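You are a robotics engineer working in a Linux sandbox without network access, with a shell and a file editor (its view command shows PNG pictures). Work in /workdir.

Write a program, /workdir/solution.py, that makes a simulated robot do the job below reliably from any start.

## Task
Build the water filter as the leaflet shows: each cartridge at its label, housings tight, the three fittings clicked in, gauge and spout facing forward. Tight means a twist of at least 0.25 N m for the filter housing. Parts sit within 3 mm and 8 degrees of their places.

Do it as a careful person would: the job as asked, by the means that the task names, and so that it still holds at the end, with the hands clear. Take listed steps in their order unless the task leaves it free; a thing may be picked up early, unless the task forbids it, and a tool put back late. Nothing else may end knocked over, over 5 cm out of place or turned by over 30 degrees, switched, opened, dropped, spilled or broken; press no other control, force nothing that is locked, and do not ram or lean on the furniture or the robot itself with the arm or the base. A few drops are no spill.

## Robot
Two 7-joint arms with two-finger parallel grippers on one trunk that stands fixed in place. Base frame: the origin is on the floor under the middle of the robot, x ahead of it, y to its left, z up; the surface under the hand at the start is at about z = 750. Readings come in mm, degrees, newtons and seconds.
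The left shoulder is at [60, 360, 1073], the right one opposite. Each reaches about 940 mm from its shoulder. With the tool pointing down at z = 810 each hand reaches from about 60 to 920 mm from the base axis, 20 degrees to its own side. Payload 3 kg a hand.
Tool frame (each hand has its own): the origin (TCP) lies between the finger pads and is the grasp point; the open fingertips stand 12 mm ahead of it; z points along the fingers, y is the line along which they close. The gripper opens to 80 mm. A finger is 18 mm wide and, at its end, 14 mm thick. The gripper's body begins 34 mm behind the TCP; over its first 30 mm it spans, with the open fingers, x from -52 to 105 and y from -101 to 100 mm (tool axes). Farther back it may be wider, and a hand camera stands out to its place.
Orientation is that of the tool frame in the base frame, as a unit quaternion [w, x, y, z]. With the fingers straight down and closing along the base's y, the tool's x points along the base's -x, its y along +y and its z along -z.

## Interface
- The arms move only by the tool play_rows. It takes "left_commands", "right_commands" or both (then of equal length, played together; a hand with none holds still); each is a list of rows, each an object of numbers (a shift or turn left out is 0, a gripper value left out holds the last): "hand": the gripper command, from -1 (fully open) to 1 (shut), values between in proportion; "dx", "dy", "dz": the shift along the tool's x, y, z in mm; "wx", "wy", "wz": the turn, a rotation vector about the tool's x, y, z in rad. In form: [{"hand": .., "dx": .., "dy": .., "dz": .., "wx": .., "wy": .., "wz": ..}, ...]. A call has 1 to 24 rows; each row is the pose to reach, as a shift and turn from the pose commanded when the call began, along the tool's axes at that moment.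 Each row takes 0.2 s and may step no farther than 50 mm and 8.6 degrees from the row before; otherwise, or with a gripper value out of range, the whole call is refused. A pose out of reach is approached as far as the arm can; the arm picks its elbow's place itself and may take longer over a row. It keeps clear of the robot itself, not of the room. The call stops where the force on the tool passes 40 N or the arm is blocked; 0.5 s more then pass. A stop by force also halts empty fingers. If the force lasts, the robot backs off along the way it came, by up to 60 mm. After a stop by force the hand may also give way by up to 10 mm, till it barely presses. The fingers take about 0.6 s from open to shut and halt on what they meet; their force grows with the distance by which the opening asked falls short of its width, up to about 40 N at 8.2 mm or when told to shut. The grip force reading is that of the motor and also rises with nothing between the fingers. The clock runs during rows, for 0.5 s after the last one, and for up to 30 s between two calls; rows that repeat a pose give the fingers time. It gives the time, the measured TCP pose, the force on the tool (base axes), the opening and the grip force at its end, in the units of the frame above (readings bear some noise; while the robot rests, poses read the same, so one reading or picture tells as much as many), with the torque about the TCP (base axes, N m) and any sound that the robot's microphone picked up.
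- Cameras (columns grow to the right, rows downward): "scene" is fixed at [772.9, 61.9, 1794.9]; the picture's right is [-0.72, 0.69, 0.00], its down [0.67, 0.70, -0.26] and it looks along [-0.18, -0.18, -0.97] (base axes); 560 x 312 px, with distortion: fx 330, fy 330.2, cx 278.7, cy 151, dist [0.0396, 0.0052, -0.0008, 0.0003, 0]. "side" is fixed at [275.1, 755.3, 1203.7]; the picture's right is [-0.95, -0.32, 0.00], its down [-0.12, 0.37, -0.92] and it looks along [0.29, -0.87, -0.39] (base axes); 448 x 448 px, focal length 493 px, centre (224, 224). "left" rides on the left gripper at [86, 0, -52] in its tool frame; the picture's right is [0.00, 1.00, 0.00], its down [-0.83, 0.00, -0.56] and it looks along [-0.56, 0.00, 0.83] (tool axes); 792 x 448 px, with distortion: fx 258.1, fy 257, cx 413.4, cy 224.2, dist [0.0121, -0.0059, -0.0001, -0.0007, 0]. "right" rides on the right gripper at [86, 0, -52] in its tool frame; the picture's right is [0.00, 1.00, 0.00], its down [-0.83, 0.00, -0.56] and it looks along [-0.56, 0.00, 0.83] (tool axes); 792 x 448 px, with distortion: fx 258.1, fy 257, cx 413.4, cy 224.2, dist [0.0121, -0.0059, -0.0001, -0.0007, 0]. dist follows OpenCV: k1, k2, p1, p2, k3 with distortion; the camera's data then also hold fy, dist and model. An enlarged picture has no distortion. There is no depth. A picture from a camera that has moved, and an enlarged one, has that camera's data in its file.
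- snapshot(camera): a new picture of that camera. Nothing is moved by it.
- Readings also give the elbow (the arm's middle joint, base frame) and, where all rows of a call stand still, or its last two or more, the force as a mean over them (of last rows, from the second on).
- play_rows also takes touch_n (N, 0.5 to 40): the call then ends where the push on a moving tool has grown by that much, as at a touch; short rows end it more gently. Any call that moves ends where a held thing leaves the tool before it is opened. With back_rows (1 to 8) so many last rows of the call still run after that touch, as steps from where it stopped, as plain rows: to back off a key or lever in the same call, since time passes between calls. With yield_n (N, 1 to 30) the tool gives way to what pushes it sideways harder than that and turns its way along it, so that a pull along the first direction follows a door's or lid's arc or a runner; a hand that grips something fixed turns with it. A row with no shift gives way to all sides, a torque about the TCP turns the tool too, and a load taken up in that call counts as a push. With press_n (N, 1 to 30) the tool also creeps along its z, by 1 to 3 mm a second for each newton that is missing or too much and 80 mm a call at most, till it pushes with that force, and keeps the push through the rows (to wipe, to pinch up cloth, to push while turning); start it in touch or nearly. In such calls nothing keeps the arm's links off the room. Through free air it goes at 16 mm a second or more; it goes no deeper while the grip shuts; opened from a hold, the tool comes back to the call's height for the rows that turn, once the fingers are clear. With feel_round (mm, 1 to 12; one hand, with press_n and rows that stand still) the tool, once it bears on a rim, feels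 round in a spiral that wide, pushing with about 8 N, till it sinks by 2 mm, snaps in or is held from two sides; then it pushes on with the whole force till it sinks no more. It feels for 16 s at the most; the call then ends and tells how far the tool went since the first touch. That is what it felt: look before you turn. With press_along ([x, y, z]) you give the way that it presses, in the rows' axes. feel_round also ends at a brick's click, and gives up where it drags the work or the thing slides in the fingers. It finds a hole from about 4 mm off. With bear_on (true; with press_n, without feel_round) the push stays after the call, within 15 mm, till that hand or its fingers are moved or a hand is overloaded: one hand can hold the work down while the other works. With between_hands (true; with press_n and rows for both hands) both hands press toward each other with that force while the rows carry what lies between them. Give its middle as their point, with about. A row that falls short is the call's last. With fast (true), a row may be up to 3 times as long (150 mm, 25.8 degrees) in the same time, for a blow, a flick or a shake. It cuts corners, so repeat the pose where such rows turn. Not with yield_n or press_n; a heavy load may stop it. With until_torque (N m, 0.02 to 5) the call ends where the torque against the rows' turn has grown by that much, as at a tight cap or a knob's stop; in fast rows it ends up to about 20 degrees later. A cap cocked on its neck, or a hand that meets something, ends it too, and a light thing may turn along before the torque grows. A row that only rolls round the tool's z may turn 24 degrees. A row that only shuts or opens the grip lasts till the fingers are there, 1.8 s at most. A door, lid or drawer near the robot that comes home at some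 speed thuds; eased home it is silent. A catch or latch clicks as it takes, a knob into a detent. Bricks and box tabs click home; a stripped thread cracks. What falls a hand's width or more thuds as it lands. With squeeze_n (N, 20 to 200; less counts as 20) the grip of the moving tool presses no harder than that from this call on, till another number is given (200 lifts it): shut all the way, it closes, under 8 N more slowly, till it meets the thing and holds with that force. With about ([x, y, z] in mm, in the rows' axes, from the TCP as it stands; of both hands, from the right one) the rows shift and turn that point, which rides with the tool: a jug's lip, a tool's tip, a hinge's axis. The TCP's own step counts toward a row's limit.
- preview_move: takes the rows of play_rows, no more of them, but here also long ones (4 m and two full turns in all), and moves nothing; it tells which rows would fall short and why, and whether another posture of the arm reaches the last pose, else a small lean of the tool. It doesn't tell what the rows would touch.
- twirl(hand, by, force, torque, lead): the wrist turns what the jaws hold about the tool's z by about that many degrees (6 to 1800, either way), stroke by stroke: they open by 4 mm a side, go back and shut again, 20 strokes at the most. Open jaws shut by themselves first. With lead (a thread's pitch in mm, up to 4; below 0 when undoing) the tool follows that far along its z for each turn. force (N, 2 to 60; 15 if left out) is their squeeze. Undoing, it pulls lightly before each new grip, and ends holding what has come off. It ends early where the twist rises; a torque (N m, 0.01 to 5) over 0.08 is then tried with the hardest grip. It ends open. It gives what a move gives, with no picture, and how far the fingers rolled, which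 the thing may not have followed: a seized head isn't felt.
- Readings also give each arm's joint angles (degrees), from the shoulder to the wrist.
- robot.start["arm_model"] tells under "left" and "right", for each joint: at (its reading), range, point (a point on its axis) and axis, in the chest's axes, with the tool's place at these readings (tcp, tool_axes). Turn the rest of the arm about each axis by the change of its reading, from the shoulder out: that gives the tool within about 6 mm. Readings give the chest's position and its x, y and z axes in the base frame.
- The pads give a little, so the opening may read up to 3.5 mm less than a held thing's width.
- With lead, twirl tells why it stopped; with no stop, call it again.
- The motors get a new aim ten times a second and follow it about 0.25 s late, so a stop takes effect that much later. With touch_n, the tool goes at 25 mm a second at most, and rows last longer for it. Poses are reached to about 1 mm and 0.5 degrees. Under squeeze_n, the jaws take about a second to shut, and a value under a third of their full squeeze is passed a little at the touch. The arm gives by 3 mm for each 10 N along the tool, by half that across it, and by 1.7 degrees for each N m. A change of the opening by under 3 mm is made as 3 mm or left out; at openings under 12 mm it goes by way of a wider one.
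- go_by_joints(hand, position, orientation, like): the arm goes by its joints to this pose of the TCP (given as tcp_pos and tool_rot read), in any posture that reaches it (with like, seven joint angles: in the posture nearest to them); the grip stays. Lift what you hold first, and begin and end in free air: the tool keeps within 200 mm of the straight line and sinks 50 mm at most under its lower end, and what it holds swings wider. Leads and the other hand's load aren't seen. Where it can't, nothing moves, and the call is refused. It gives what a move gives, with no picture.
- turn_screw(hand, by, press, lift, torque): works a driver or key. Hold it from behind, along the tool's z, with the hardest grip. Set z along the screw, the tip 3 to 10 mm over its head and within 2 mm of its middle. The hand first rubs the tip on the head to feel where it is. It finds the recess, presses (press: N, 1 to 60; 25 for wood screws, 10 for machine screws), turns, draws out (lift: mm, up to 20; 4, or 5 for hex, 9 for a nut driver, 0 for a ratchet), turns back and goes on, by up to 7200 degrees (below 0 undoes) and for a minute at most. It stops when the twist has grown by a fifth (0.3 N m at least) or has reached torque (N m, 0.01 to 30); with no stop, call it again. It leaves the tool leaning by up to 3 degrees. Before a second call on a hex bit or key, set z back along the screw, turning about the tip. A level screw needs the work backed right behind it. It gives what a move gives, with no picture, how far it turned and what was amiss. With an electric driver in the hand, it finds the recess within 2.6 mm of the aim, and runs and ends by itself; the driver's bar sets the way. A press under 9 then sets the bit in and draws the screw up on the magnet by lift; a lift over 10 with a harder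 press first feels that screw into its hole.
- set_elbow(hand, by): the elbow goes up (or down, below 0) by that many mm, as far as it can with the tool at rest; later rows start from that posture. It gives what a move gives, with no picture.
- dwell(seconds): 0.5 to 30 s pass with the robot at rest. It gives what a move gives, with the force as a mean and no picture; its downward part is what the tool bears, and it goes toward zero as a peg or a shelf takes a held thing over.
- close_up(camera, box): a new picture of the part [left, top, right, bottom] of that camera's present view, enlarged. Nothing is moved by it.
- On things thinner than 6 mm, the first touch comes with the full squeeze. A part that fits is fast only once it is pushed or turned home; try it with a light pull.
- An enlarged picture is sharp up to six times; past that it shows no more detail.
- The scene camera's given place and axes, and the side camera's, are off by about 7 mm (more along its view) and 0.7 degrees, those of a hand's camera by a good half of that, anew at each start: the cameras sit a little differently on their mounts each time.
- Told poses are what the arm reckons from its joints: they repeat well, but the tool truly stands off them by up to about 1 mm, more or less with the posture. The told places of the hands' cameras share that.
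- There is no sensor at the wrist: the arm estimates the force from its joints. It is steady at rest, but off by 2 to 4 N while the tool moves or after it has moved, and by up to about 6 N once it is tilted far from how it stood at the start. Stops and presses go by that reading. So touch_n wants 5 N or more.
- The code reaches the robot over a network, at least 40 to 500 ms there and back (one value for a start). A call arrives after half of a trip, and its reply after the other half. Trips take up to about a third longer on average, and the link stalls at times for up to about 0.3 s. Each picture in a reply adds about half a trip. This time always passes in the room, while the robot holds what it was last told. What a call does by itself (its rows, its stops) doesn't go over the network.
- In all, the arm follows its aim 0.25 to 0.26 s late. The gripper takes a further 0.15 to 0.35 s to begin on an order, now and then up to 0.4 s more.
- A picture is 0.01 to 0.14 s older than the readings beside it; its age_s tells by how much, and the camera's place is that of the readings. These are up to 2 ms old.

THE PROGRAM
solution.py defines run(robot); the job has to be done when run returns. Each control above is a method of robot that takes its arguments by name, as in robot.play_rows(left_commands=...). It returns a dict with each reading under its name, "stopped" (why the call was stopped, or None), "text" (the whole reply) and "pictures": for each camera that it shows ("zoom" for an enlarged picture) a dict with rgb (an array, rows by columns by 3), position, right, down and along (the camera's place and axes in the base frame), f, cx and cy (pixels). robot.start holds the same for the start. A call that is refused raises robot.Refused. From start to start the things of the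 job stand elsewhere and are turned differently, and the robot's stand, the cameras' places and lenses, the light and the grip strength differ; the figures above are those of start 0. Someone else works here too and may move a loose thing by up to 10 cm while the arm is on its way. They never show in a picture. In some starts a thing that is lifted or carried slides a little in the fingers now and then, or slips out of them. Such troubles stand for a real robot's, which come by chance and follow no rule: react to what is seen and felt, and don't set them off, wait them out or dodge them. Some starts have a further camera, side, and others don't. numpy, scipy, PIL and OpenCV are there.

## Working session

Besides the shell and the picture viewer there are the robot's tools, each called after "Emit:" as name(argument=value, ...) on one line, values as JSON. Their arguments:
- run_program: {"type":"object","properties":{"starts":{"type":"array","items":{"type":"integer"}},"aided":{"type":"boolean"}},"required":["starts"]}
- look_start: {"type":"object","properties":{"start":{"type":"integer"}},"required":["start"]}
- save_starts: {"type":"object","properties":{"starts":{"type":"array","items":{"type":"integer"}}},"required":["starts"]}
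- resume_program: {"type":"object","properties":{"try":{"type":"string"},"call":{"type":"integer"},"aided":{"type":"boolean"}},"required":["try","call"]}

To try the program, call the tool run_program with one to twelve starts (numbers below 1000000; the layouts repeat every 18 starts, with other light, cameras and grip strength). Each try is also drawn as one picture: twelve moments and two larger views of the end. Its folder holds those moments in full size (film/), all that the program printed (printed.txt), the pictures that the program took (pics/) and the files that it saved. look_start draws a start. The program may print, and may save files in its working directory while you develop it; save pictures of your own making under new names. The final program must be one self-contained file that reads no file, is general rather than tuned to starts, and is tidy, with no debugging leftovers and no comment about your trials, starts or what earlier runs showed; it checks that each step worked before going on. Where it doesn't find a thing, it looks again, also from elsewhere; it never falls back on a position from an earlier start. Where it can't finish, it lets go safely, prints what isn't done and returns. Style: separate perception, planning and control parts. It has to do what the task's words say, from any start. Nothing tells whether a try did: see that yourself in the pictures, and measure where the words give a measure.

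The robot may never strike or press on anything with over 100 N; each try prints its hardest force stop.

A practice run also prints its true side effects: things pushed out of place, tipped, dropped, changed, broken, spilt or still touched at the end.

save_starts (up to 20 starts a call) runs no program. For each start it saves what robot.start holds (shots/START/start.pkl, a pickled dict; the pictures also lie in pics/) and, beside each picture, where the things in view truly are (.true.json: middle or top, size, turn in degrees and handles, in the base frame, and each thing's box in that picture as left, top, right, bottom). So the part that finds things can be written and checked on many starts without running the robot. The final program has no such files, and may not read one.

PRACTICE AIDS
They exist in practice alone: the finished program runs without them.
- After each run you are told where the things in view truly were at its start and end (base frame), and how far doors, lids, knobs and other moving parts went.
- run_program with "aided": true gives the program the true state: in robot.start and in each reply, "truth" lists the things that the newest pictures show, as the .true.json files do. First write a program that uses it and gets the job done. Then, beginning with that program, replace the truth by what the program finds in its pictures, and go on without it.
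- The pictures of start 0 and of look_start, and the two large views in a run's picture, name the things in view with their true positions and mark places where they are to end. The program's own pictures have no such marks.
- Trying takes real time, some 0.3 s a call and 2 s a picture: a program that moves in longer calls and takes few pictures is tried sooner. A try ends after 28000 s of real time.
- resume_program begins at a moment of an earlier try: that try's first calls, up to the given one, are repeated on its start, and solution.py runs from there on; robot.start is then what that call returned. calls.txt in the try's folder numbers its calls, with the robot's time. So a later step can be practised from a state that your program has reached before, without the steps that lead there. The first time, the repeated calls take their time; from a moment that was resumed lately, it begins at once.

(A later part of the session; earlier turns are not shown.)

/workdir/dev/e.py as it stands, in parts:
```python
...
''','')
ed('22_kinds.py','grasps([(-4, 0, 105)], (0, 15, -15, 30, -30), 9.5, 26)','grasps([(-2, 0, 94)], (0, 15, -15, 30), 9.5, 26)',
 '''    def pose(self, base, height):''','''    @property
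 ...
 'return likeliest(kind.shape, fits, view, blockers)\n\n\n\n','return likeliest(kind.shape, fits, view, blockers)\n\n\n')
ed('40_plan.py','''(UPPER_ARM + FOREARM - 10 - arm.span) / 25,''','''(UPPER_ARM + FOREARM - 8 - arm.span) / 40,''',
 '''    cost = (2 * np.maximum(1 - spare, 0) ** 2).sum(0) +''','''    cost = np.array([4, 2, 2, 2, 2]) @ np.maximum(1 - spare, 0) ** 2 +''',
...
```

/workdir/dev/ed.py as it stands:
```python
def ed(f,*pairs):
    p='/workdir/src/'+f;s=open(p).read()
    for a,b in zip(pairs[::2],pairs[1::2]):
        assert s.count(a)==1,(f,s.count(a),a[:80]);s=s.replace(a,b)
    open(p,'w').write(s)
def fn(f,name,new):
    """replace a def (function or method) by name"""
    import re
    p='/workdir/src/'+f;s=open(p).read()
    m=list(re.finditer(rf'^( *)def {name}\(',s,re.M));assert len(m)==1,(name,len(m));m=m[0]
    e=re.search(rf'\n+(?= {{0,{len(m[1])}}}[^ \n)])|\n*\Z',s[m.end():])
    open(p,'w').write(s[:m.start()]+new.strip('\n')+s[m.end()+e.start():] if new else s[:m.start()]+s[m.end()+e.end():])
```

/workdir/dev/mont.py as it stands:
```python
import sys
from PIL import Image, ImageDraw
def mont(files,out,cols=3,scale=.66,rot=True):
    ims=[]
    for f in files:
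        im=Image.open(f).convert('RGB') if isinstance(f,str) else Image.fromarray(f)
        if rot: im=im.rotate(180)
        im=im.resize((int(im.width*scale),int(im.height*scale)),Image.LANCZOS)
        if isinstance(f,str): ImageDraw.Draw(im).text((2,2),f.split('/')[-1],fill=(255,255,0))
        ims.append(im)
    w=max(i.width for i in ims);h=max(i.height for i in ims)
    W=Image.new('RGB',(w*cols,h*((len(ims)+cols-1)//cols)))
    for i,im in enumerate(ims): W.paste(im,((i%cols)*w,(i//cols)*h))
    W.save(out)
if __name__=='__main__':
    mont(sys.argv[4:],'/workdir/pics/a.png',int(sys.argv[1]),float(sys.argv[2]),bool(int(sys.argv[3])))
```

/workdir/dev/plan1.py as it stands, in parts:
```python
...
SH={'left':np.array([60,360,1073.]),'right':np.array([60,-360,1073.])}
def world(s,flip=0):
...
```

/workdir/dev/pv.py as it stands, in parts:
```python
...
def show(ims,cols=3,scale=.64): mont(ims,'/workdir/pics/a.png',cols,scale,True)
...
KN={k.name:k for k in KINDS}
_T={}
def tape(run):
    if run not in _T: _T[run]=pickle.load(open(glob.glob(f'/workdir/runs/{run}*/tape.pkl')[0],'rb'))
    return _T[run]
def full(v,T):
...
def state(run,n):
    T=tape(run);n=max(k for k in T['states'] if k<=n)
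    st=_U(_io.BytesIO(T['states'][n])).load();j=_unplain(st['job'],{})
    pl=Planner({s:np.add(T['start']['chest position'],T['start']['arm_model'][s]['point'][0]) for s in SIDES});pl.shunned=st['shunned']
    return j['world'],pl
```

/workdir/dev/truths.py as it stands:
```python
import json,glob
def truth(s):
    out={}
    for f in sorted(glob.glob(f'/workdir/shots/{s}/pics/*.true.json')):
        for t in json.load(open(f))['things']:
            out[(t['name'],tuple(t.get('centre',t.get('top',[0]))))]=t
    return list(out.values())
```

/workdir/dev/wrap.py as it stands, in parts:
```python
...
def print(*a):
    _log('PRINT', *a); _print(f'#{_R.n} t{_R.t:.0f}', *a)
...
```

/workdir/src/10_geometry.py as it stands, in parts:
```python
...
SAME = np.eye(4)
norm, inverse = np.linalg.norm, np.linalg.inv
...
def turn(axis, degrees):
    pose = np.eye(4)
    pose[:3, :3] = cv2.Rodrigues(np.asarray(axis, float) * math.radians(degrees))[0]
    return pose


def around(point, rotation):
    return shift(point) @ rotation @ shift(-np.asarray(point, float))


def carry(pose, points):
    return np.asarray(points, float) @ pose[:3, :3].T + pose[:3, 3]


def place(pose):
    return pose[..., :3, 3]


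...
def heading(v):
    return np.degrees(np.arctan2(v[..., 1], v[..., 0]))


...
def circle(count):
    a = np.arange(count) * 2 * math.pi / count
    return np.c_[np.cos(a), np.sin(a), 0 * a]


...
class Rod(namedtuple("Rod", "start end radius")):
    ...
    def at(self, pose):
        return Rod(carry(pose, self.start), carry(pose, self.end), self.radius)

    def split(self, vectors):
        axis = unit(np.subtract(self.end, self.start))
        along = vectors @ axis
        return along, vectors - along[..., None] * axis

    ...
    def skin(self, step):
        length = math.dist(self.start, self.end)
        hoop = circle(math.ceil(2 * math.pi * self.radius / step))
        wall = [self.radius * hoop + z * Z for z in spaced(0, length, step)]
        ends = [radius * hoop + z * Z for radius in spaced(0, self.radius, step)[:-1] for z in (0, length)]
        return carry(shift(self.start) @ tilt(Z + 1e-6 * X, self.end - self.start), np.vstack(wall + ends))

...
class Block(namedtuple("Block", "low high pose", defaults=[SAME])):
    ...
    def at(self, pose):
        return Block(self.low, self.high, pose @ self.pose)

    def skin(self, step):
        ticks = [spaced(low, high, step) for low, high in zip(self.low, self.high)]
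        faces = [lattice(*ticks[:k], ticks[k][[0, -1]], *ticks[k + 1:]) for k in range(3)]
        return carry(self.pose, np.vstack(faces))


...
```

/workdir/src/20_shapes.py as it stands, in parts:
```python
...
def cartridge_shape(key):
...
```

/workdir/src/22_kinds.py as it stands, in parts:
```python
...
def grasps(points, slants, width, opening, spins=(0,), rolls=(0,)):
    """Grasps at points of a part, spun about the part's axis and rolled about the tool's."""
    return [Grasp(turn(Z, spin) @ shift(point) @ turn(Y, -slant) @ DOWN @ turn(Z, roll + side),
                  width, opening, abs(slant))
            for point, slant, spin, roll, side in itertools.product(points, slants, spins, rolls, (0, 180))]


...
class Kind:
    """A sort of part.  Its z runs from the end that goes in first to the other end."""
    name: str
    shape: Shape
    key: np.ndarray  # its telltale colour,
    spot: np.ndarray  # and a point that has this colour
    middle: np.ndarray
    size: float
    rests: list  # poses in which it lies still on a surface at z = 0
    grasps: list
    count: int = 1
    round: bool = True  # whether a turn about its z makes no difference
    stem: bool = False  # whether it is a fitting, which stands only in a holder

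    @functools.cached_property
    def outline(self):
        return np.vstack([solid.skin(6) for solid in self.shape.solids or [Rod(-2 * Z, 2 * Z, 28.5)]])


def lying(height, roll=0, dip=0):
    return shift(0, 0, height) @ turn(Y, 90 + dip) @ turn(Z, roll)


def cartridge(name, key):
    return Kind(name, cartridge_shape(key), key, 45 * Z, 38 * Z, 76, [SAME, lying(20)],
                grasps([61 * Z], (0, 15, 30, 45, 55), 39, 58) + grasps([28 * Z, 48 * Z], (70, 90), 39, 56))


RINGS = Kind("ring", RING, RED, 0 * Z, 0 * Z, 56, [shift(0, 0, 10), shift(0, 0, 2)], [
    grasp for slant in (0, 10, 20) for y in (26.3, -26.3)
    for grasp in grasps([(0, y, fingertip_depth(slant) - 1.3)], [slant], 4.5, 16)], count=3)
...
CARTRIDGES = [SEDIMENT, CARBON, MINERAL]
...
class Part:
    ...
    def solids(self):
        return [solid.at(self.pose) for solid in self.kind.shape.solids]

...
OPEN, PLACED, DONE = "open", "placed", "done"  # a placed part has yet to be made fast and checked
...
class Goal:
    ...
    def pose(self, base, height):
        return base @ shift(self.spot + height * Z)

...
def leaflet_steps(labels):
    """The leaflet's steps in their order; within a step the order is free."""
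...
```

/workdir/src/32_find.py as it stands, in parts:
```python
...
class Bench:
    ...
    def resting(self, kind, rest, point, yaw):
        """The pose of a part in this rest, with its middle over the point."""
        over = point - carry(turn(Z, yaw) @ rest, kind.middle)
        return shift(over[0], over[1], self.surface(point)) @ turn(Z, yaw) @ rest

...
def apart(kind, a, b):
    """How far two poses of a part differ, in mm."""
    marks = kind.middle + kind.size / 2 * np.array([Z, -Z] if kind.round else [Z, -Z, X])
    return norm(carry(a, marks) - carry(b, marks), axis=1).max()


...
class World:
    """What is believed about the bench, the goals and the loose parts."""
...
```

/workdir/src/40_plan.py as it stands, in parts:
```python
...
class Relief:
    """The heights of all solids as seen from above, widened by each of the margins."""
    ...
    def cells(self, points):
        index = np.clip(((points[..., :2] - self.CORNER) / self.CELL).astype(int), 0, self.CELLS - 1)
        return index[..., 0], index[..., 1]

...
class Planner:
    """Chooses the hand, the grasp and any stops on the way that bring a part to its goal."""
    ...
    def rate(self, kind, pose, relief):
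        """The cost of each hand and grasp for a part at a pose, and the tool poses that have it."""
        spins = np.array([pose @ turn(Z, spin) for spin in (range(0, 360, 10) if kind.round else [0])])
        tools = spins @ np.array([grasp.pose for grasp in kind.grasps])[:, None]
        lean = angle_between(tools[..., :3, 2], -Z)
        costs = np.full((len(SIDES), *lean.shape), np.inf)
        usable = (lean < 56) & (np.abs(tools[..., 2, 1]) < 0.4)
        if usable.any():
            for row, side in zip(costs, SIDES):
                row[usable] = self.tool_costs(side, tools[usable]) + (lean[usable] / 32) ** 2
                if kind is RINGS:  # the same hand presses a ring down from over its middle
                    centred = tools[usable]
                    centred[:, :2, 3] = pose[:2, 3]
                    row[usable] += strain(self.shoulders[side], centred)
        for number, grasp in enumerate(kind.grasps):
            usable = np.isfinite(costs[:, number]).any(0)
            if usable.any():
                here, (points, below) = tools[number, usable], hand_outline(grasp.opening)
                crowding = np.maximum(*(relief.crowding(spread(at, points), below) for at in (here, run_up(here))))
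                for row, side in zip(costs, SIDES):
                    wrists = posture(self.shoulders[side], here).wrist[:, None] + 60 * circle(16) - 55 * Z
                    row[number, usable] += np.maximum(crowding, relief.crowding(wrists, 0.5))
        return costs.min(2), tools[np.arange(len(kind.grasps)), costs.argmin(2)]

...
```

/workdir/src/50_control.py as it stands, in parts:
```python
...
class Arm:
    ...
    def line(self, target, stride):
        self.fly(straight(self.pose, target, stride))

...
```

```bash
cd /workdir/dev; cat > a.py <<'E'
from pv import *
from pv import _T
import collections
# start places in the board frame
for run in ['022_start%d'%s for s in (36,37,38,39,40,41,42,43,44,45)]:
    T=tape(run);w,pl=state(run,min(T['states']));b=inverse(w.bench.board)
    print(run[-2:],'base',carry(b,place(w.bench.base))[:2].round(),round(heading((b@w.bench.base)[:3,0])),'yaw',round(heading(w.bench.board[:3,0])),' '.join(f"{p.kind.name[:3]}{'' if p.upright else '_'}({carry(b,p.middle)[0]:.0f},{carry(b,p.middle)[1]:.0f})" for p in w.loose if p.kind is not RINGS))
    _T.clear()
E
python a.py; cat ../src/30_edges.py
```

```text
36 base [68. -2.] 0 yaw 0 cap(-45,215) cap(-45,300) cap(35,295) con_(-128,213) min(121,295) hou_(-20,-291) hou_(126,-226) hou_(123,-341) gau_(-111,285) car(40,215) sed(186,165) spo(-97,-237)
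37 base [67.  1.] 0 yaw 0 cap(-45,214) cap(50,291) cap(-60,285) con_(-148,193) min(137,306) hou(109,-214) hou(109,-300) gau_(-135,275) car(40,214) sed(249,178) spo(-98,-234)
38 base [66. -1.] 0 yaw 0 cap(-46,215) cap(35,295) cap(-45,300) con_(-137,297) min(120,296) hou(109,-216) hou_(-9,-276) hou_(106,-323) gau(-126,256) car(40,216) sed(181,162) spo(-98,-236)
39 base [67. -0.] 0 yaw 0 cap(-30,289) cap(-46,155) cap(42,305) con_(-23,227) min(120,295) hou_(141,-298) hou_(-7,-255) hou(110,-216) gau(-126,256) car(40,215) sed(159,156) spo(-99,-235)
40 base [71. -1.] -1 yaw 0 cap(37,296) cap(-43,216) cap(-43,301) con_(-125,203) min(123,296) hou(112,-216) hou(32,-258) hou_(117,-288) gau_(-105,309) car(42,216) sed(185,202) spo(-98,-236)
41 base [68. -0.] 0 yaw 0 cap(35,296) cap(-45,301) cap(-81,170) con_(-93,239) min(121,296) hou_(129,-224) hou(111,-301) hou_(13,-281) gau_(-133,291) car(40,215) sed(149,179) spo(-98,-235)
42 base [66.  1.] 0 yaw 0 cap(-44,299) cap(-44,215) cap(52,287) con_(-112,150) min(122,295) hou(109,-215) hou(28,-257) hou(109,-301) gau(-124,255) car(42,215) sed(147,172) spo(-98,-234)
43 base [69. -1.] 0 yaw 0 cap(-55,229) cap(-45,300) cap(51,268) con_(-97,139) min(121,296) hou_(12,-285) hou(112,-216) hou(113,-301) gau_(-161,274) car(23,198) sed(269,182) spo(-99,-235)
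44 base [68.  0.] 0 yaw 0 cap(-44,300) cap(-44,215) cap(54,297) con_(-63,137) min(121,296) hou(111,-215) hou(111,-301) hou_(-12,-271) gau_(-98,246) car(26,226) sed(184,198) spo(-99,-235)
45 base [62. -3.] -2 yaw 2 cap(-153,190) cap(-75,206) cap(-43,301) con_(-102,-161) min(122,292) hou(99,-219) hou(16,-258) hou(97,-305) gau_(-160,254) car(39,214) sed(183,228) spo(-100,-230)

# ======================================================================================
# Perception
# ======================================================================================

Match = namedtuple("Match", "pose score")


class View:
    """A picture without distortion, as log colours, with the pose of its camera."""

    def __init__(self, picture, tool, mount_error=SAME, blockers=()):
        rgb, self.focal = picture["rgb"], picture["f"]
        self.centre = np.array([picture["cx"], picture["cy"]]) - 0.5
        if picture.get("dist") is not None:
            ideal = np.array([[self.focal, 0, self.centre[0]], [0, self.focal, self.centre[1]], Z])
            lens = ideal.copy()
            lens[1, 1] = picture.get("fy", self.focal)
            rgb = cv2.undistort(rgb, lens, np.asarray(picture["dist"], float), None, ideal)
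        rgb = rgb.astype(np.float32) + 1
        sparse = np.log(rgb[::6, ::6]).reshape(-1, 3)
        grey = np.median(sparse - sparse.mean(1, keepdims=True), 0) + np.median(sparse)
        self.tones = {0: np.log(rgb * np.exp(-grey).astype(np.float32) + 0.12)}
        self.size = np.array(rgb.shape[1::-1])
        axes = np.array([picture["right"], picture["down"], picture["along"]]).T
        told = shift(picture["position"])
        told[:3, :3] = Rotation.from_matrix(axes).as_matrix()
        self.tool, self.mount, self.blockers = tool, inverse(tool) @ told, list(blockers)
        self.remount(mount_error)

    def remount(self, mount_error):
        self.camera = self.tool @ mount_error @ self.mount
        self.eye = place(self.camera)

    def project(self, points):
        """The pixels of points, and the picture's scale there in pixels per mm."""
        local = (points - self.eye) @ self.camera[:3, :3]
        scale = self.focal / np.maximum(local[..., 2], 10)
        return local[..., :2] * scale[..., None] + self.centre, scale

    def shows(self, pixels, border=4):
        return ((pixels > border) & (pixels < self.size - 1 - border)).all(-1)

    def tone(self, pixels, blur):
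        level = 1.5 ** round(math.log(max(blur, 0.7), 1.5))
        if level not in self.tones:
            self.tones[level] = cv2.GaussianBlur(self.tones[0], (0, 0), level)
        return cv2.remap(self.tones[level], pixels.astype(np.float32), None, cv2.INTER_LINEAR,
                         borderMode=cv2.BORDER_REPLICATE)

    def normals(self, edges):
        """Pixels, scales and inward normals of edges in this picture."""
        pixels, scale = self.project(edges.points)
        along = unit(self.project(edges.points + 0.1 * edges.tangents)[0] - pixels)
        normal = along[:, ::-1] * (1, -1)
        inward = self.project(edges.points + 0.1 * edges.inwards)[0] - pixels
        return pixels, scale, normal * np.sign((normal * inward).sum(1, keepdims=True))


def contrast(shape, inside, outside, beyond, keys):
    """How much the colours across edges look as their keys expect.

    Chrome is full of edges, so its outline is the last one before a calm ground.
    """
    stands_out = 5 * norm(inside - outside, axis=-1)
    if shape.chrome:
        stands_out /= 1 + (norm(outside - beyond, axis=-1) / 0.15) ** 2
    return np.where(keys.any(-1), dot(inside - outside, keys), stands_out)


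def support(shape, pose, views, gap, offsets=np.zeros((1, 3)), blockers=(), stride=1):
    """For each offset of the pose, how well (-1 to 1) the edges are borne out within gap mm."""
    total, count = np.zeros(len(offsets)), np.zeros(len(offsets))
    for view in views:
        edges = shape.edges(pose, view.eye, [*blockers, *view.blockers])
        edges = Edges(*(column[::stride] for column in edges))
        if not len(edges.points):
            continue
        _, scale, normal = view.normals(edges)
        pixels = view.project(edges.points + offsets[:, None])[0]
        step = np.maximum(gap * scale, 1.3)
        across, blur = normal * step[:, None], 0.45 * np.median(step)
        step = contrast(shape, *(view.tone(pixels + k * across, blur) for k in (1, -1, -3)), edges.keys)
        if shape.chrome:  # any change of colour counts, but in clutter there is as much along the edge
            along = across[:, ::-1] * (1, -1)
            step -= 3 * norm(view.tone(pixels + along, blur) - view.tone(pixels - along, blur), axis=-1)
        shown = view.shows(pixels)
        total += (np.tanh(step) * shown).sum(1)
        count += shown.sum(1)
    return total / np.maximum(count, 25 / stride)


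def scan(shape, poses, offsets, views, gap, blockers=(), stride=1):
    """Each pose at its best offset, the best first."""
    found = []
    for pose in poses:
        scores = support(shape, pose, views, gap, offsets, blockers, stride)
        found.append(Match(shift(offsets[scores.argmax()]) @ pose, scores.max()))
    return sorted(found, key=lambda match: -match.score)


def edge_equations(shape, pose, view, reach, pivot, blockers=()):
    """Seek each edge within about reach mm: rows @ twist = misses, with their weights."""
    edges = shape.edges(pose, view.eye, [*blockers, *view.blockers])
    pixels, scale, normal = view.normals(edges)
    shown = view.shows(pixels)
    if not shown.any():
        return np.zeros((0, 6)), np.zeros(0), np.zeros(0)
    points, keys, pixels, scale, normal = (
        a[shown] for a in (edges.points, edges.keys, pixels, scale, normal))
    spread = max(reach * np.median(scale), 1.0)
    pitch = max(spread / 5, 1.0)
    span, ground = int(2.5 * spread / pitch) + 4, max(3, round(1.3 * np.median(scale) / pitch))
    ticks = np.arange(-span - ground, span + 1) * pitch
    line = pixels[:, None] + ticks[:, None] * normal[:, None]
    aside = (normal[:, ::-1] * (1, -1) * np.maximum(0.7 * scale, 1)[:, None])[:, None]
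    profile = sum(view.tone(line + k * aside, pitch) for k in (-1, 0, 1)) / 3
    response = contrast(shape, profile[:, ground + 4:], profile[:, ground:-4], profile[:, :-ground - 4], keys[:, None])
    before, here, after = response[:, :-2], response[:, 1:-1], response[:, 2:]
    peak = (here >= before) & (here > after) & (here > 0)
    where = ticks[ground + 3:-3] + peak * pitch * (before - after) / np.minimum(2 * (before + after) - 4 * here, -1e-6)
    merit = peak * np.tanh(np.maximum(here, 0)) ** 1.5 * np.exp(-0.5 * (where / spread) ** 2)
    best = np.arange(len(points)), merit.argmax(1)
    depthwise = ((pixels - view.centre) * normal).sum(1) / view.focal
    pull = np.c_[normal, -depthwise] @ view.camera[:3, :3].T
    weights = merit[best] / (merit[best] + 0.15) / (0.25 ** 2 + (0.5 / scale) ** 2)
    return np.c_[pull, np.cross(points - pivot, pull)], where[best] / scale, weights


def robust_solution(rows, misses, weights, firmness, drift, reach):
    """Least squares that discount outliers, with a prior of this firmness on step + drift."""
    step = np.zeros(rows.shape[1])
    for _ in range(4):
        kept = weights / (1 + ((misses - rows @ step) / (0.7 * reach)) ** 2)
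        step = np.linalg.solve(rows.T @ (rows * kept[:, None]) + firmness,
                               rows.T @ (misses * kept) - firmness @ drift)
    return step


def leeway(millimetres, degrees, frame=SAME):
    """The firmness of a pose that is known to so many mm and degrees along the frame's axes."""
    sigma = np.r_[np.broadcast_to(millimetres, 3), np.radians(np.broadcast_to(degrees, 3))]
    axes = np.kron(np.eye(2), frame[:3, :3])
    return axes @ np.diag(1 / sigma ** 2) @ axes.T


def refine(shape, pose, views, firmness, pivot, reaches, blockers=(), anchor=None):
    """Fit the shape to the pictures, starting at pose and held loosely to anchor."""
    anchor = pose if anchor is None else anchor
    pivot = carry(anchor, pivot)
    for reach in reaches:
        found = [edge_equations(shape, pose, view, reach, pivot, blockers) for view in views]
        rows, misses, weights = map(np.concatenate, zip(*found))
        drift = untwist(pose @ inverse(anchor), pivot)
        pose = twist(robust_solution(rows, misses, weights, firmness, drift, reach), pivot) @ pose
    return Match(pose, support(shape, pose, views, 0.8, blockers=blockers)[0])


def twist_map(frame, pivot):
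    """The matrix that turns a twist about a frame's origin, in its axes, into one about pivot."""
    axes = frame[:3, :3]
    return np.block([[axes, np.cross(axes.T, pivot - place(frame)).T], [np.zeros((3, 3)), axes]])


def calibrate(groups, base):
    """The error of a hand camera's mount and the base's pose, from pictures of the base.

    Within a group only the hand rolls, so its pictures share the arm's small error of place.
    """
    views = [(index, view) for index, group in enumerate(groups) for view in group]
    seen = []
    for _, view in views:
        rough = base
        for reach, step in ((18, 3), (3, 1.5)):
            rough = scan(ROUGH_BASE, [rough], lattice(*[spaced(-reach, reach, step)] * 3), [view], step, stride=2)[0].pose
        seen.append(refine(BASE, rough, [view], leeway(4, 1), 0 * Z, (2, 2, 1.4, 1, 0.7)).pose)
    pivot, state = place(base), np.zeros(12 + 6 * len(groups))
    firmness = np.diag(np.concatenate([
        np.diag(leeway((30, 30, 0.5), (0.1, 0.1, 5))), np.diag(leeway(4, 0.6)),
        *[np.diag(leeway(0.4, 0.04))] * len(groups)]))
    for reach in (0.7, 0.5, 0.35, 0.35):
        equations = []
        for number, (index, view) in enumerate(views):
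            rows, misses, weights = edge_equations(BASE, seen[number], view, reach, pivot)
            chain = np.zeros((6, len(state)))
            chain[:, :6] = chain[:, 12 + 6 * index:18 + 6 * index] = np.eye(6)
            chain[:, 6:12] = -twist_map(view.tool, pivot)
            misses = misses + rows @ untwist(seen[number] @ inverse(base), pivot)
            equations.append((rows @ chain, misses, weights, chain))
        rows, misses, weights, _ = (np.concatenate(column) for column in zip(*equations))
        for tolerance in (20, 3, 1, reach):
            state += robust_solution(rows, misses - rows @ state, weights, firmness, state, tolerance)
        seen = [twist(chain @ state, pivot) @ base for *_, chain in equations]
    score = np.median([support(BASE, pose, [view], 0.8)[0] for pose, (_, view) in zip(seen, views)])
    return twist(state[6:12], 0 * Z), Match(twist(state[:6], pivot) @ base, score)
```

```bash
cd /workdir; for d in runs/01[6-9]* runs/02[0-4]*; do f=$d/log.txt; [ -f $f ] || continue; grep -n "PRINT.*\(slipped\|no longer\)" $f | while IFS=: read n rest; do k=$(head -$n $f | grep -o "carry_out(Move([a-z]*\[[^]]*\]" | tail -1); echo "$(basename $d) $k | $(head -$n $f | grep '#.*STOP' | tail -1| sed 's/^ *//' | cut -c1-130)"; done; done; cd dev; python look.py 4 024_start59:300:cap 024_start65:300:cap 2>&1 | tail -5; grep -n "PRINT" ../runs/024_start59/log.txt ../runs/024_start65/log.txt | cut -c1-150 | head -20
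```

```text
022_start48 carry_out(Move(housing[710.7, -214.9, 780.4] | #383 t806 r 23r dx18.10 dy1.78 dz-55.43 wx-0.02 wy-0.02 wz2.30  -> [719.2, -222.0, 856.4] F[0.9, 1.7, 1.7] T[-0.14, -0.13, 0.13] w
023_start46 carry_out(Move(gauge[571.5, 138.2, 787.0] | #661 t1365 l 18r dx13.50 dy208.36 dz-138.58 wx-0.15 wy0.01 wz-0.50  -> [571.6, 139.6, 892.0] F[-0.9, 0.1, 0.5] T[-0.17, -0.49, 0.1
023_start49 carry_out(Move(housing[619.0, -192.4, 805.1] | #315 t555 r 20r dx-142.69 dy240.49 dz-128.62 wx-0.01 wy0.01 wz-0.53  -> [642.3, -71.2, 978.7] F[1.7, -1.3, 0.1] T[0.0, 0.29, 0.12]
023_start51 carry_out(Move(sediment[777.2, 231.6, 791.5] | #165 t326 l 13r dx71.95 dy-215.68 dz-44.10 wx-0.07 wy-0.13 wz0.48  -> [724.8, 124.2, 891.3] F[0.3, 0.1, 0.8] T[0.21, -0.23, -0.12]
023_start53 carry_out(Move(carbon[629.7, 279.1, 793.2] | #142 t257 l 14r dx-86.39 dy-219.04 dz-58.04 wy0.01 wz0.52  -> [628.9, 280.2, 891.1] F[0.8, -1.1, -1.7] T[0.06, 0.0, 0.06] w29.6 ST
023_start53 carry_out(Move(sediment[853.2, 179.1, 788.9] | #188 t364 l 17r dx158.97 dy-51.38 dz-118.46 wx0.27 wz1.01  -> [718.3, 142.4, 899.4] F[-0.5, -2.4, 0.5] T[0.31, -0.07, 0.13] w0.0 S
024_start64 carry_out(Move(housing[794.9, -311.2, 802.5] | #524 t1006 r 16r dx29.51 dy289.94 dz-128.12 wy0.01 wz-0.87  -> [796.7, -311.5, 909.7] F[1.1, -0.1, -0.3] T[-0.09, 0.07, -0.06] w44
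024_start59:300:cap [ 55. 143.  45.] [([3.0, -1.0, -6.0], 0.71, 1, -64)]
024_start65:300:cap [100. -54.  34.] [([1.0, 0.0, -2.0], 0.8, 0, 0)]
../runs/024_start59/log.txt:181:PRINT Setback: DROP ring row 3/12 at [654.0, -8.0, 826.0].
../runs/024_start59/log.txt:336:PRINT Setback: the fingers did not close on the ring.
../runs/024_start59/log.txt:575:PRINT Setback: DROP sediment row 0/11 at [840.0, 144.0, 862.0].
../runs/024_start59/log.txt:755:PRINT Setback: DROP cap row 10/18 at [761.0, 19.0, 908.0].
../runs/024_start59/log.txt:945:PRINT Setback: the cap does not go into its place.
../runs/024_start59/log.txt:1074:PRINT Setback: DROP cap row 9/15 at [759.0, 36.0, 910.0].
../runs/024_start59/log.txt:1126:PRINT Setback: no cap is seen where a hand can take it.
../runs/024_start59/log.txt:1174:PRINT Setback: no cap is seen where a hand can take it.
../runs/024_start59/log.txt:1223:PRINT Setback: no cap is seen where a hand can take it.
../runs/024_start59/log.txt:1275:PRINT Setback: no cap is seen where a hand can take it.
../runs/024_start59/log.txt:1322:PRINT Setback: no cap is seen where a hand can take it.
../runs/024_start59/log.txt:1371:PRINT Setback: no cap is seen where a hand can take it.
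../runs/024_start59/log.txt:1422:PRINT Setback: no cap is seen where a hand can take it.
../runs/024_start59/log.txt:1469:PRINT Setback: no cap is seen where a hand can take it.
../runs/024_start59/log.txt:1517:PRINT Setback: no cap is seen where a hand can take it.
../runs/024_start59/log.txt:1568:PRINT Setback: no cap is seen where a hand can take it.
../runs/024_start59/log.txt:1616:PRINT Setback: no cap is seen where a hand can take it.
../runs/024_start59/log.txt:1665:PRINT Setback: no cap is seen where a hand can take it.
../runs/024_start59/log.txt:1717:PRINT Setback: no cap is seen where a hand can take it.
../runs/024_start59/log.txt:1766:PRINT Setback: no cap is seen where a hand can take it.
```

View /workdir/pics/a.png

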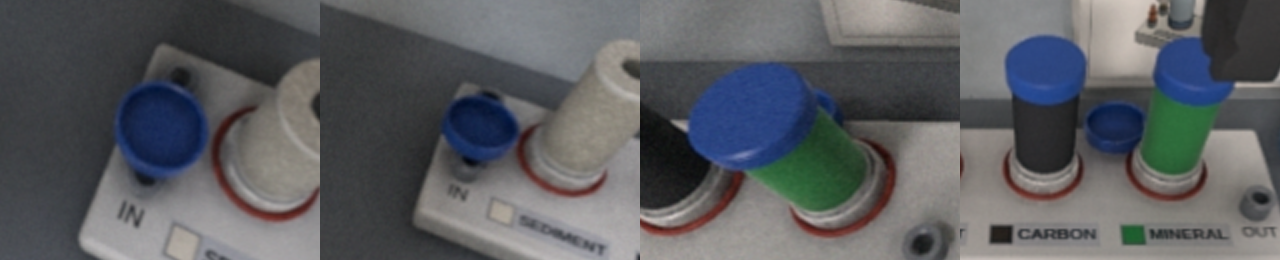

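```bash
cd /workdir; grep -l -i "slipped\|left the tool\|no longer" runs/*/printed.txt runs/*/log.txt runs/*/calls.txt 2>/dev/null | sort | uniq | head -30; for d in runs/02[2-4]*; do echo -n "$(basename $d|cut -c10-):$(grep -c 'pick_up(' $d/log.txt) "; done; echo; cd dev; cat > a.py <<'E'
from pv import *
from pv import _T
import re
# slides seen in look_at_held
for d in sorted(glob.glob('/workdir/runs/02[2-3]*')):
    run=d.split('/')[-1];T=tape(run);out=[]
    for f in T['fits']:
        if f['name']=='look_at_held':
            k=KN[f['args'][0][1]];a=apart(k,f['args'][1],f['result'][1])
            if a>3: out.append(f"{k.name}{a:.0f}")
    print(run[-2:],*out,end=' | ');_T.clear()
E
python a.py
```

```text
runs/006_start1/printed.txt
runs/022_start48/log.txt
runs/022_start48/printed.txt
runs/023_start46/log.txt
runs/023_start46/printed.txt
runs/023_start49/log.txt
runs/023_start49/printed.txt
runs/023_start51/log.txt
runs/023_start51/printed.txt
runs/023_start53/log.txt
runs/023_start53/printed.txt
runs/024_start64/log.txt
runs/024_start64/printed.txt
36:15 37:20 38:18 39:17 40:17 41:23 42:3 43:22 44:23 45:22 47:22 48:20 46:20 49:20 50:20 51:20 52:21 53:18 54:30 55:3 56:7 57:8 58:16 59:14 60:8 61:8 62:4 63:8 64:33 65:12 
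36 cap4 cap4 cap5 housing7 | 37 cap3 cap4 cap4 housing6 gauge6 gauge4 gauge4 connector4 connector11 connector9 connector3 connector10 connector4 | 38 ring3 ring3 cap4 housing10 | 39 cap5 cap4 cap4 | 40 ring4 ring5 carbon4 sediment3 housing7 housing8 housing4 housing5 housing9 housing8 | 41 ring4 carbon11 cap6 housing11 gauge7 gauge4 gauge14 | 42 ring3 | 43 ring3 sediment4 cap4 cap4 gauge4 gauge23 | 44 mineral4 cap4 cap5 gauge5 gauge18 | 45 ring3 cap4 cap4 gauge6 gauge22 connector5 connector10 connector11 | 47 ring3 cap5 cap5 cap5 connector10 connector10 connector12 connector10 connector4 connector7 connector10 connector11 connector7 | 48 mineral4 gauge10 spout29 spout7 spout26 | 46 ring3 ring3 | 49 ring4 | 50 ring3 | 51 housing13 housing15 | 52 housing6 | 53 ring5 | 
```

```bash
cd /workdir/dev; cat plan1.py | head -50; cat ed.py; grep -n "" ../runs/024_start6[13]/printed.txt | tail -12 | cut -c1-200
```

```text
from pv import *
from truths import truth
SH={'left':np.array([60,360,1073.]),'right':np.array([60,-360,1073.])}
def world(s,flip=0):
    t=truth(s); b=np.mean([x['centre'] for x in t if 'ring' in x['name']],0)+[95,0,0]; b[2]=755
    bench=Bench(shift(b),shift(b+[66,0,26])); parts=[]
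    for k in KINDS:
        for x in t:
            if {'cap':'end cap','ring':'sealing ring'}.get(k.name,k.name) in x['name']:
                c=np.array(x['centre'])
                if x['tilt']>45: pose=bench.resting(k,k.rests[1],c,x['yaw']+180*flip)
                elif k is SPOUT: pose=shift(b+HOLDERS['spout']+[0,0,1])
                else: R=turn(Y,x['tilt'] if x['tilt']>3 else 0); pose=shift(c)@R@shift(-k.middle)
                parts.append(Part(k,pose))
    return bench,parts
def lean(T): return f"{angle_between(T[:3,2],-Z):.0f}"
if __name__=='__main__':
  for s in map(int,sys.argv[2:]):
    bench,loose=world(s,int(sys.argv[1])); P=Planner(SH); placed=[]; t0=time.time(); out=[]
    for step in leaflet_steps(CARTRIDGES):
        step=list(step); n=0
        while step and n<12:
            n+=1
            for g in step:
                ms=[P.next_move(p,g,bench,[o for o in loose+placed if o is not p]) for p in loose if p.kind is g.kind]
                m=min(ms,key=lambda m:m.cost)
                if np.isfinite(m.cost): break
            else: out.append(f'FAIL {g.kind.name} {[place(p.pose)-place(bench.board) for p in loose if p.kind is g.kind]}'); break
            txt=f"{m.part.kind.name[:3]}{m.side[0].upper()}{m.cost:.0f}"+(f"[s{m.grasp.slant} {lean(m.pick)}>{lean(m.drop)}]" if m.grasp.slant or m.cost>5 else '')
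            if m.goal: loose.remove(m.part); placed.append(Part(g.kind,g.pose(bench.base,g.home))); step.remove(g)
            else: m.part.pose=m.drop@inverse(m.grasp.pose); txt+=f"@{'up' if m.part.upright else 'ly'}({m.part.middle[0]-bench.board[0,3]:.0f},{m.part.middle[1]-bench.board[1,3]:.0f})"
            out.append(txt)
    print(s,place(bench.board)[:2],*out,f'{time.time()-t0:.0f}s',flush=True)
def ed(f,*pairs):
    p='/workdir/src/'+f;s=open(p).read()
    for a,b in zip(pairs[::2],pairs[1::2]):
        assert s.count(a)==1,(f,s.count(a),a[:80]);s=s.replace(a,b)
    open(p,'w').write(s)
def fn(f,name,new):
    """replace a def (function or method) by name"""
    import re
    p='/workdir/src/'+f;s=open(p).read()
    m=list(re.finditer(rf'^( *)def {name}\(',s,re.M));assert len(m)==1,(name,len(m));m=m[0]
    e=re.search(rf'\n+(?= {{0,{len(m[1])}}}[^ \n)])|\n*\Z',s[m.end():])
    open(p,'w').write(s[:m.start()]+new.strip('\n')+s[m.end()+e.start():] if new else s[:m.start()]+s[m.end()+e.end():])
../runs/024_start63/printed.txt:22:#455 t1310 Setback: no mineral is seen where a hand can take it.
../runs/024_start63/printed.txt:23:#467 t1358 Setback: no mineral is seen where a hand can take it.
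../runs/024_start63/printed.txt:24:#479 t1405 Setback: no mineral is seen where a hand can take it.
../runs/024_start63/printed.txt:25:#491 t1453 Setback: no mineral is seen where a hand can take it.
../runs/024_start63/printed.txt:26:#503 t1502 Setback: no mineral is seen where a hand can take it.
../runs/024_start63/printed.txt:27:#515 t1547 Setback: no mineral is seen where a hand can take it.
../runs/024_start63/printed.txt:28:#528 t1601 Setback: no mineral is seen where a hand can take it.
../runs/024_start63/printed.txt:29:#540 t1649 Setback: no mineral is seen where a hand can take it.
../runs/024_start63/printed.txt:30:#552 t1696 Setback: no mineral is seen where a hand can take it.
../runs/024_start63/printed.txt:31:#564 t1744 Setback: no mineral is seen where a hand can take it.
../runs/024_start63/printed.txt:32:#565 t1777 Not done: mineral, cap, cap, cap, housing, housing, housing, gauge, connector, spout.
../runs/024_start63/printed.txt:33:calls 565 pics 203 t 1777 cpu 1077
```

```bash
cd /workdir; python -c "
from PIL import Image
a=Image.open('start0/pics/000_scene.png');b=Image.open('start0/pics/000_side.png')
im=Image.new('RGB',(1120+448,624));im.paste(a.resize((1120,624),Image.LANCZOS),(0,0));im.paste(b,(1120,0));im.save('pics/a.png')"
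```

```text
(no output)
```

View /workdir/pics/a.png

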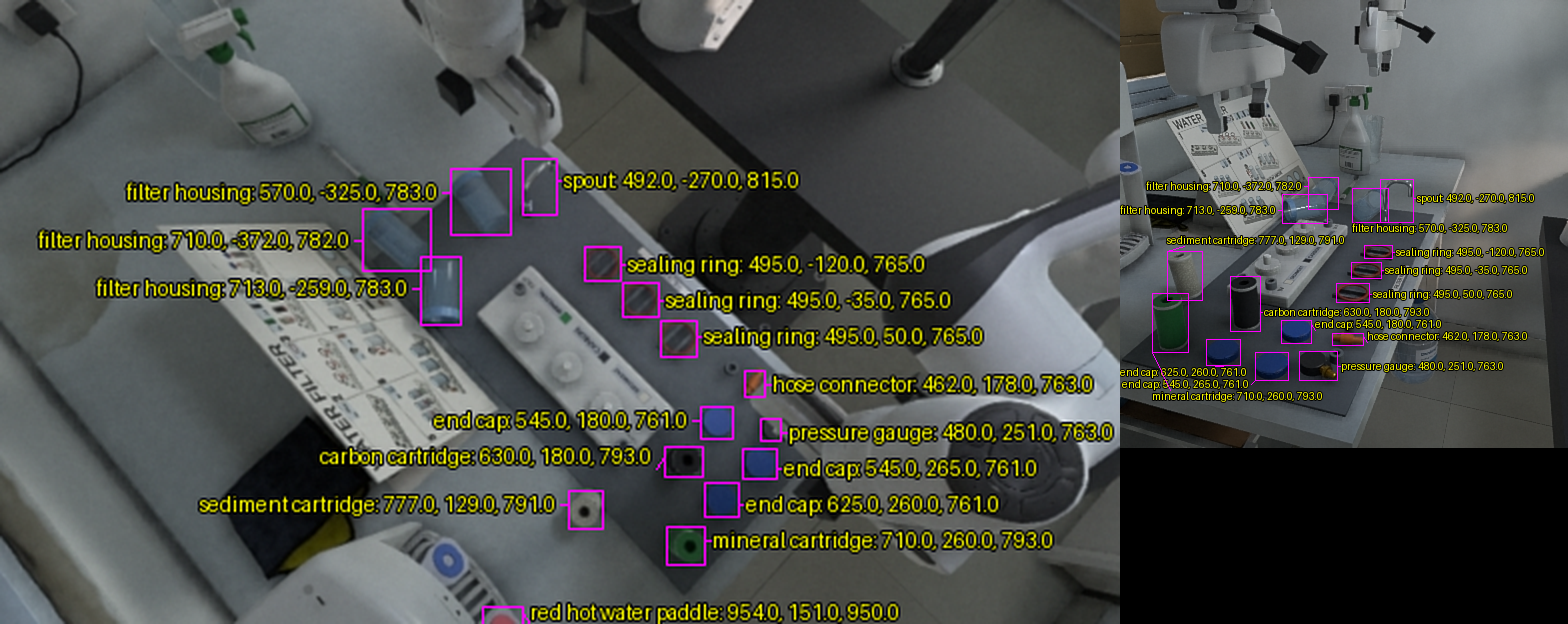

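```bash
cd /workdir/dev; cat > reach.py <<'E'
"""reach.py KIND SEATED : which dropped poses have a grasp"""
from plan1 import *
def setup(s,kind,seated):
    bench,loose=world(s); steps=leaflet_steps(CARTRIDGES); w=World(bench,steps,loose)
    goals=w.goals[:3+seated]
    for g in goals:
        g.state=DONE; w.loose.remove(next(p for p in w.loose if p.kind is g.kind))
    kind=kind or w.goals[3+seated].kind
    w.loose.remove(next(p for p in w.loose if p.kind is kind))
    return w,kind
def samples(w,kind,rest,n,rng,box=((-130,260),(-190,330))):
    rel=Relief(w.bench.solids(w.parts()));out=[]
    top=np.full(Relief.CELLS,750,'f4');pts=np.vstack([s.skin(2.5) for s in w.bench.solids(w.parts())]);np.maximum.at(top,rel.cells(pts),pts[:,2])
    while len(out)<n:
        spot=carry(w.bench.board,[rng.uniform(*box[0]),rng.uniform(*box[1]),0])
        p=Part(kind,w.bench.resting(kind,rest,spot,rng.uniform(0,360)))
        o=p.outline
        if (o[:,2]+1>=top[rel.cells(o)]).all(): out.append(p)
    return out,rel
def plot(w,parts,cols,k=1.1):
    im=np.full((int(470*k),int(700*k),3),40,np.uint8);B=inverse(w.bench.board)
    px=lambda p:(int((360-carry(B,p)[1])*k),int((290-carry(B,p)[0])*k))
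    for s in w.bench.solids(w.parts())[1:]:
        for p in s.skin(5): cv2.circle(im,px(p),0,(130,130,130))
    for p,c in zip(parts,cols):
        h=p.kind.size*.12*p.pose[:3,2];cv2.line(im,px(p.middle-h),px(p.middle+h),c,2) if not abs(p.pose[2,2])>.8 else cv2.circle(im,px(p.middle),3,c,-1)
    return im
if __name__=='__main__':
    ims=[];P=Planner(SH)
    for s,seated in ((18,0),(18,2),(22,0),(22,2)):
        w,kind=setup(s,None,seated);rng=np.random.default_rng(1)
        parts,rel=samples(w,kind,kind.rests[1],250,rng);t0=time.time()
        ok=np.array([P.rate(kind,p.pose,rel)[0].min() for p in parts])
        print(s,seated,np.isfinite(ok).mean(),time.time()-t0)
        ims.append(plot(w,parts,[(0,200,0) if c<8 else (220,220,0) if c<99 else (255,40,40) for c in ok]))
    show(ims,2,1)
E
python reach.py
```

```text
numpy/_core/fromnumeric.py:3860: RuntimeWarning: Mean of empty slice.
  return _methods._mean(a, axis=axis, dtype=dtype,
numpy/_core/_methods.py:144: RuntimeWarning: invalid value encountered in scalar divide
  ret = ret.dtype.type(ret / rcount)
Traceback (most recent call last):
  File "/workdir/dev/reach.py", line 31, in <module>
    w,kind=setup(s,None,seated);rng=np.random.default_rng(1)
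           ~~~~~^^^^^^^^^^^^^^^
  File "/workdir/dev/reach.py", line 7, in setup
    g.state=DONE; w.loose.remove(next(p for p in w.loose if p.kind is g.kind))
                                 ~~~~^^^^^^^^^^^^^^^^^^^^^^^^^^^^^^^^^^^^^^^^
StopIteration
```

View /workdir/pics/a.png

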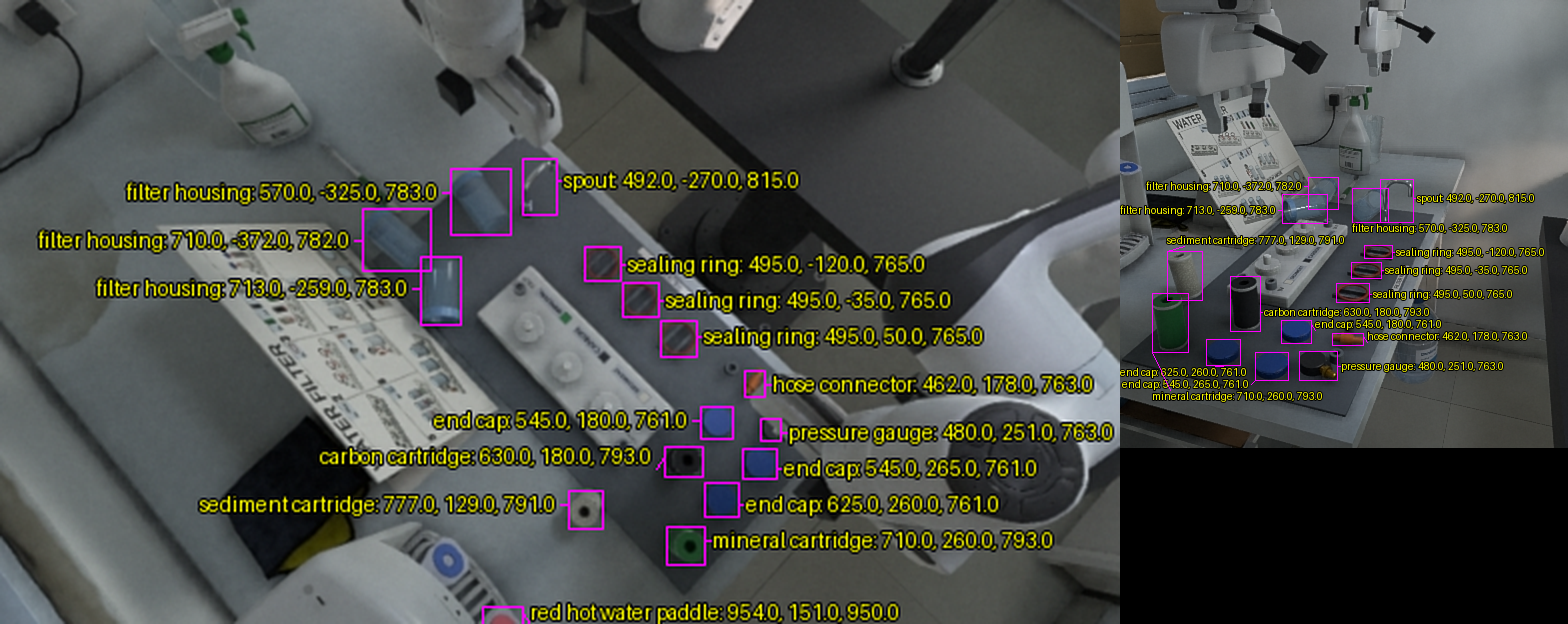

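```bash
cd /workdir/dev; cp -r ../src ../src_v24; sed -i 's/((18,0),(18,2),(22,0),(22,2))/((0,0),(0,2),(4,0),(4,2))/' reach.py; python reach.py; cp ../pics/a.png ../pics/b.png
python - <<'E'
from ed import *
ed('22_kinds.py','''    @functools.cached_property
    def outline(self):''','''    reversible: bool = False  # whether its ends are alike

    @functools.cached_property
    def symmetries(self):
        ends = [SAME, around(self.middle, turn(X, 180))][:1 + self.reversible]
        return np.array([end @ turn(Z, spin) for end in ends for spin in (range(0, 360, 10) if self.round else [0])])

    @functools.cached_property
    def outline(self):''','''only in a holder

    reversible''','''only in a holder
    reversible''')
fn('22_kinds.py','cartridge','''
def cartridge(name, key):
    return Kind(name, cartridge_shape(key), key, 45 * Z, 38.15 * Z, 76, [SAME, lying(20)],
                grasps([61 * Z], (0, 15, 30, 45, 55), 39, 58) + grasps([48 * Z], (70, 90), 39, 56)
                + grasps([(-7, 0, 66)], (45, 60), 39, 47) + grasps([(-7, 0, z) for z in (42, 66)], (90,), 39, 47)
                + grasps([(-9, 0, 38.15)], (90,), 75.5, 80, rolls=(90,)), reversible=True)
''')
ed('40_plan.py','''        spins = np.array([pose @ turn(Z, spin) for spin in (range(0, 360, 10) if kind.round else [0])])
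        tools = spins @ np''','''        tools = pose @ kind.symmetries @ np''')
E
python reach.py
```

```text
0 0 0.672 7.36287784576416
0 2 0.764 6.969749450683594
4 0 0.388 4.53191351890564
4 2 0.424 4.240978479385376
0 0 0.932 15.518703937530518
0 2 0.984 14.890583753585815
4 0 0.568 10.773646116256714
4 2 0.616 9.893275737762451
```

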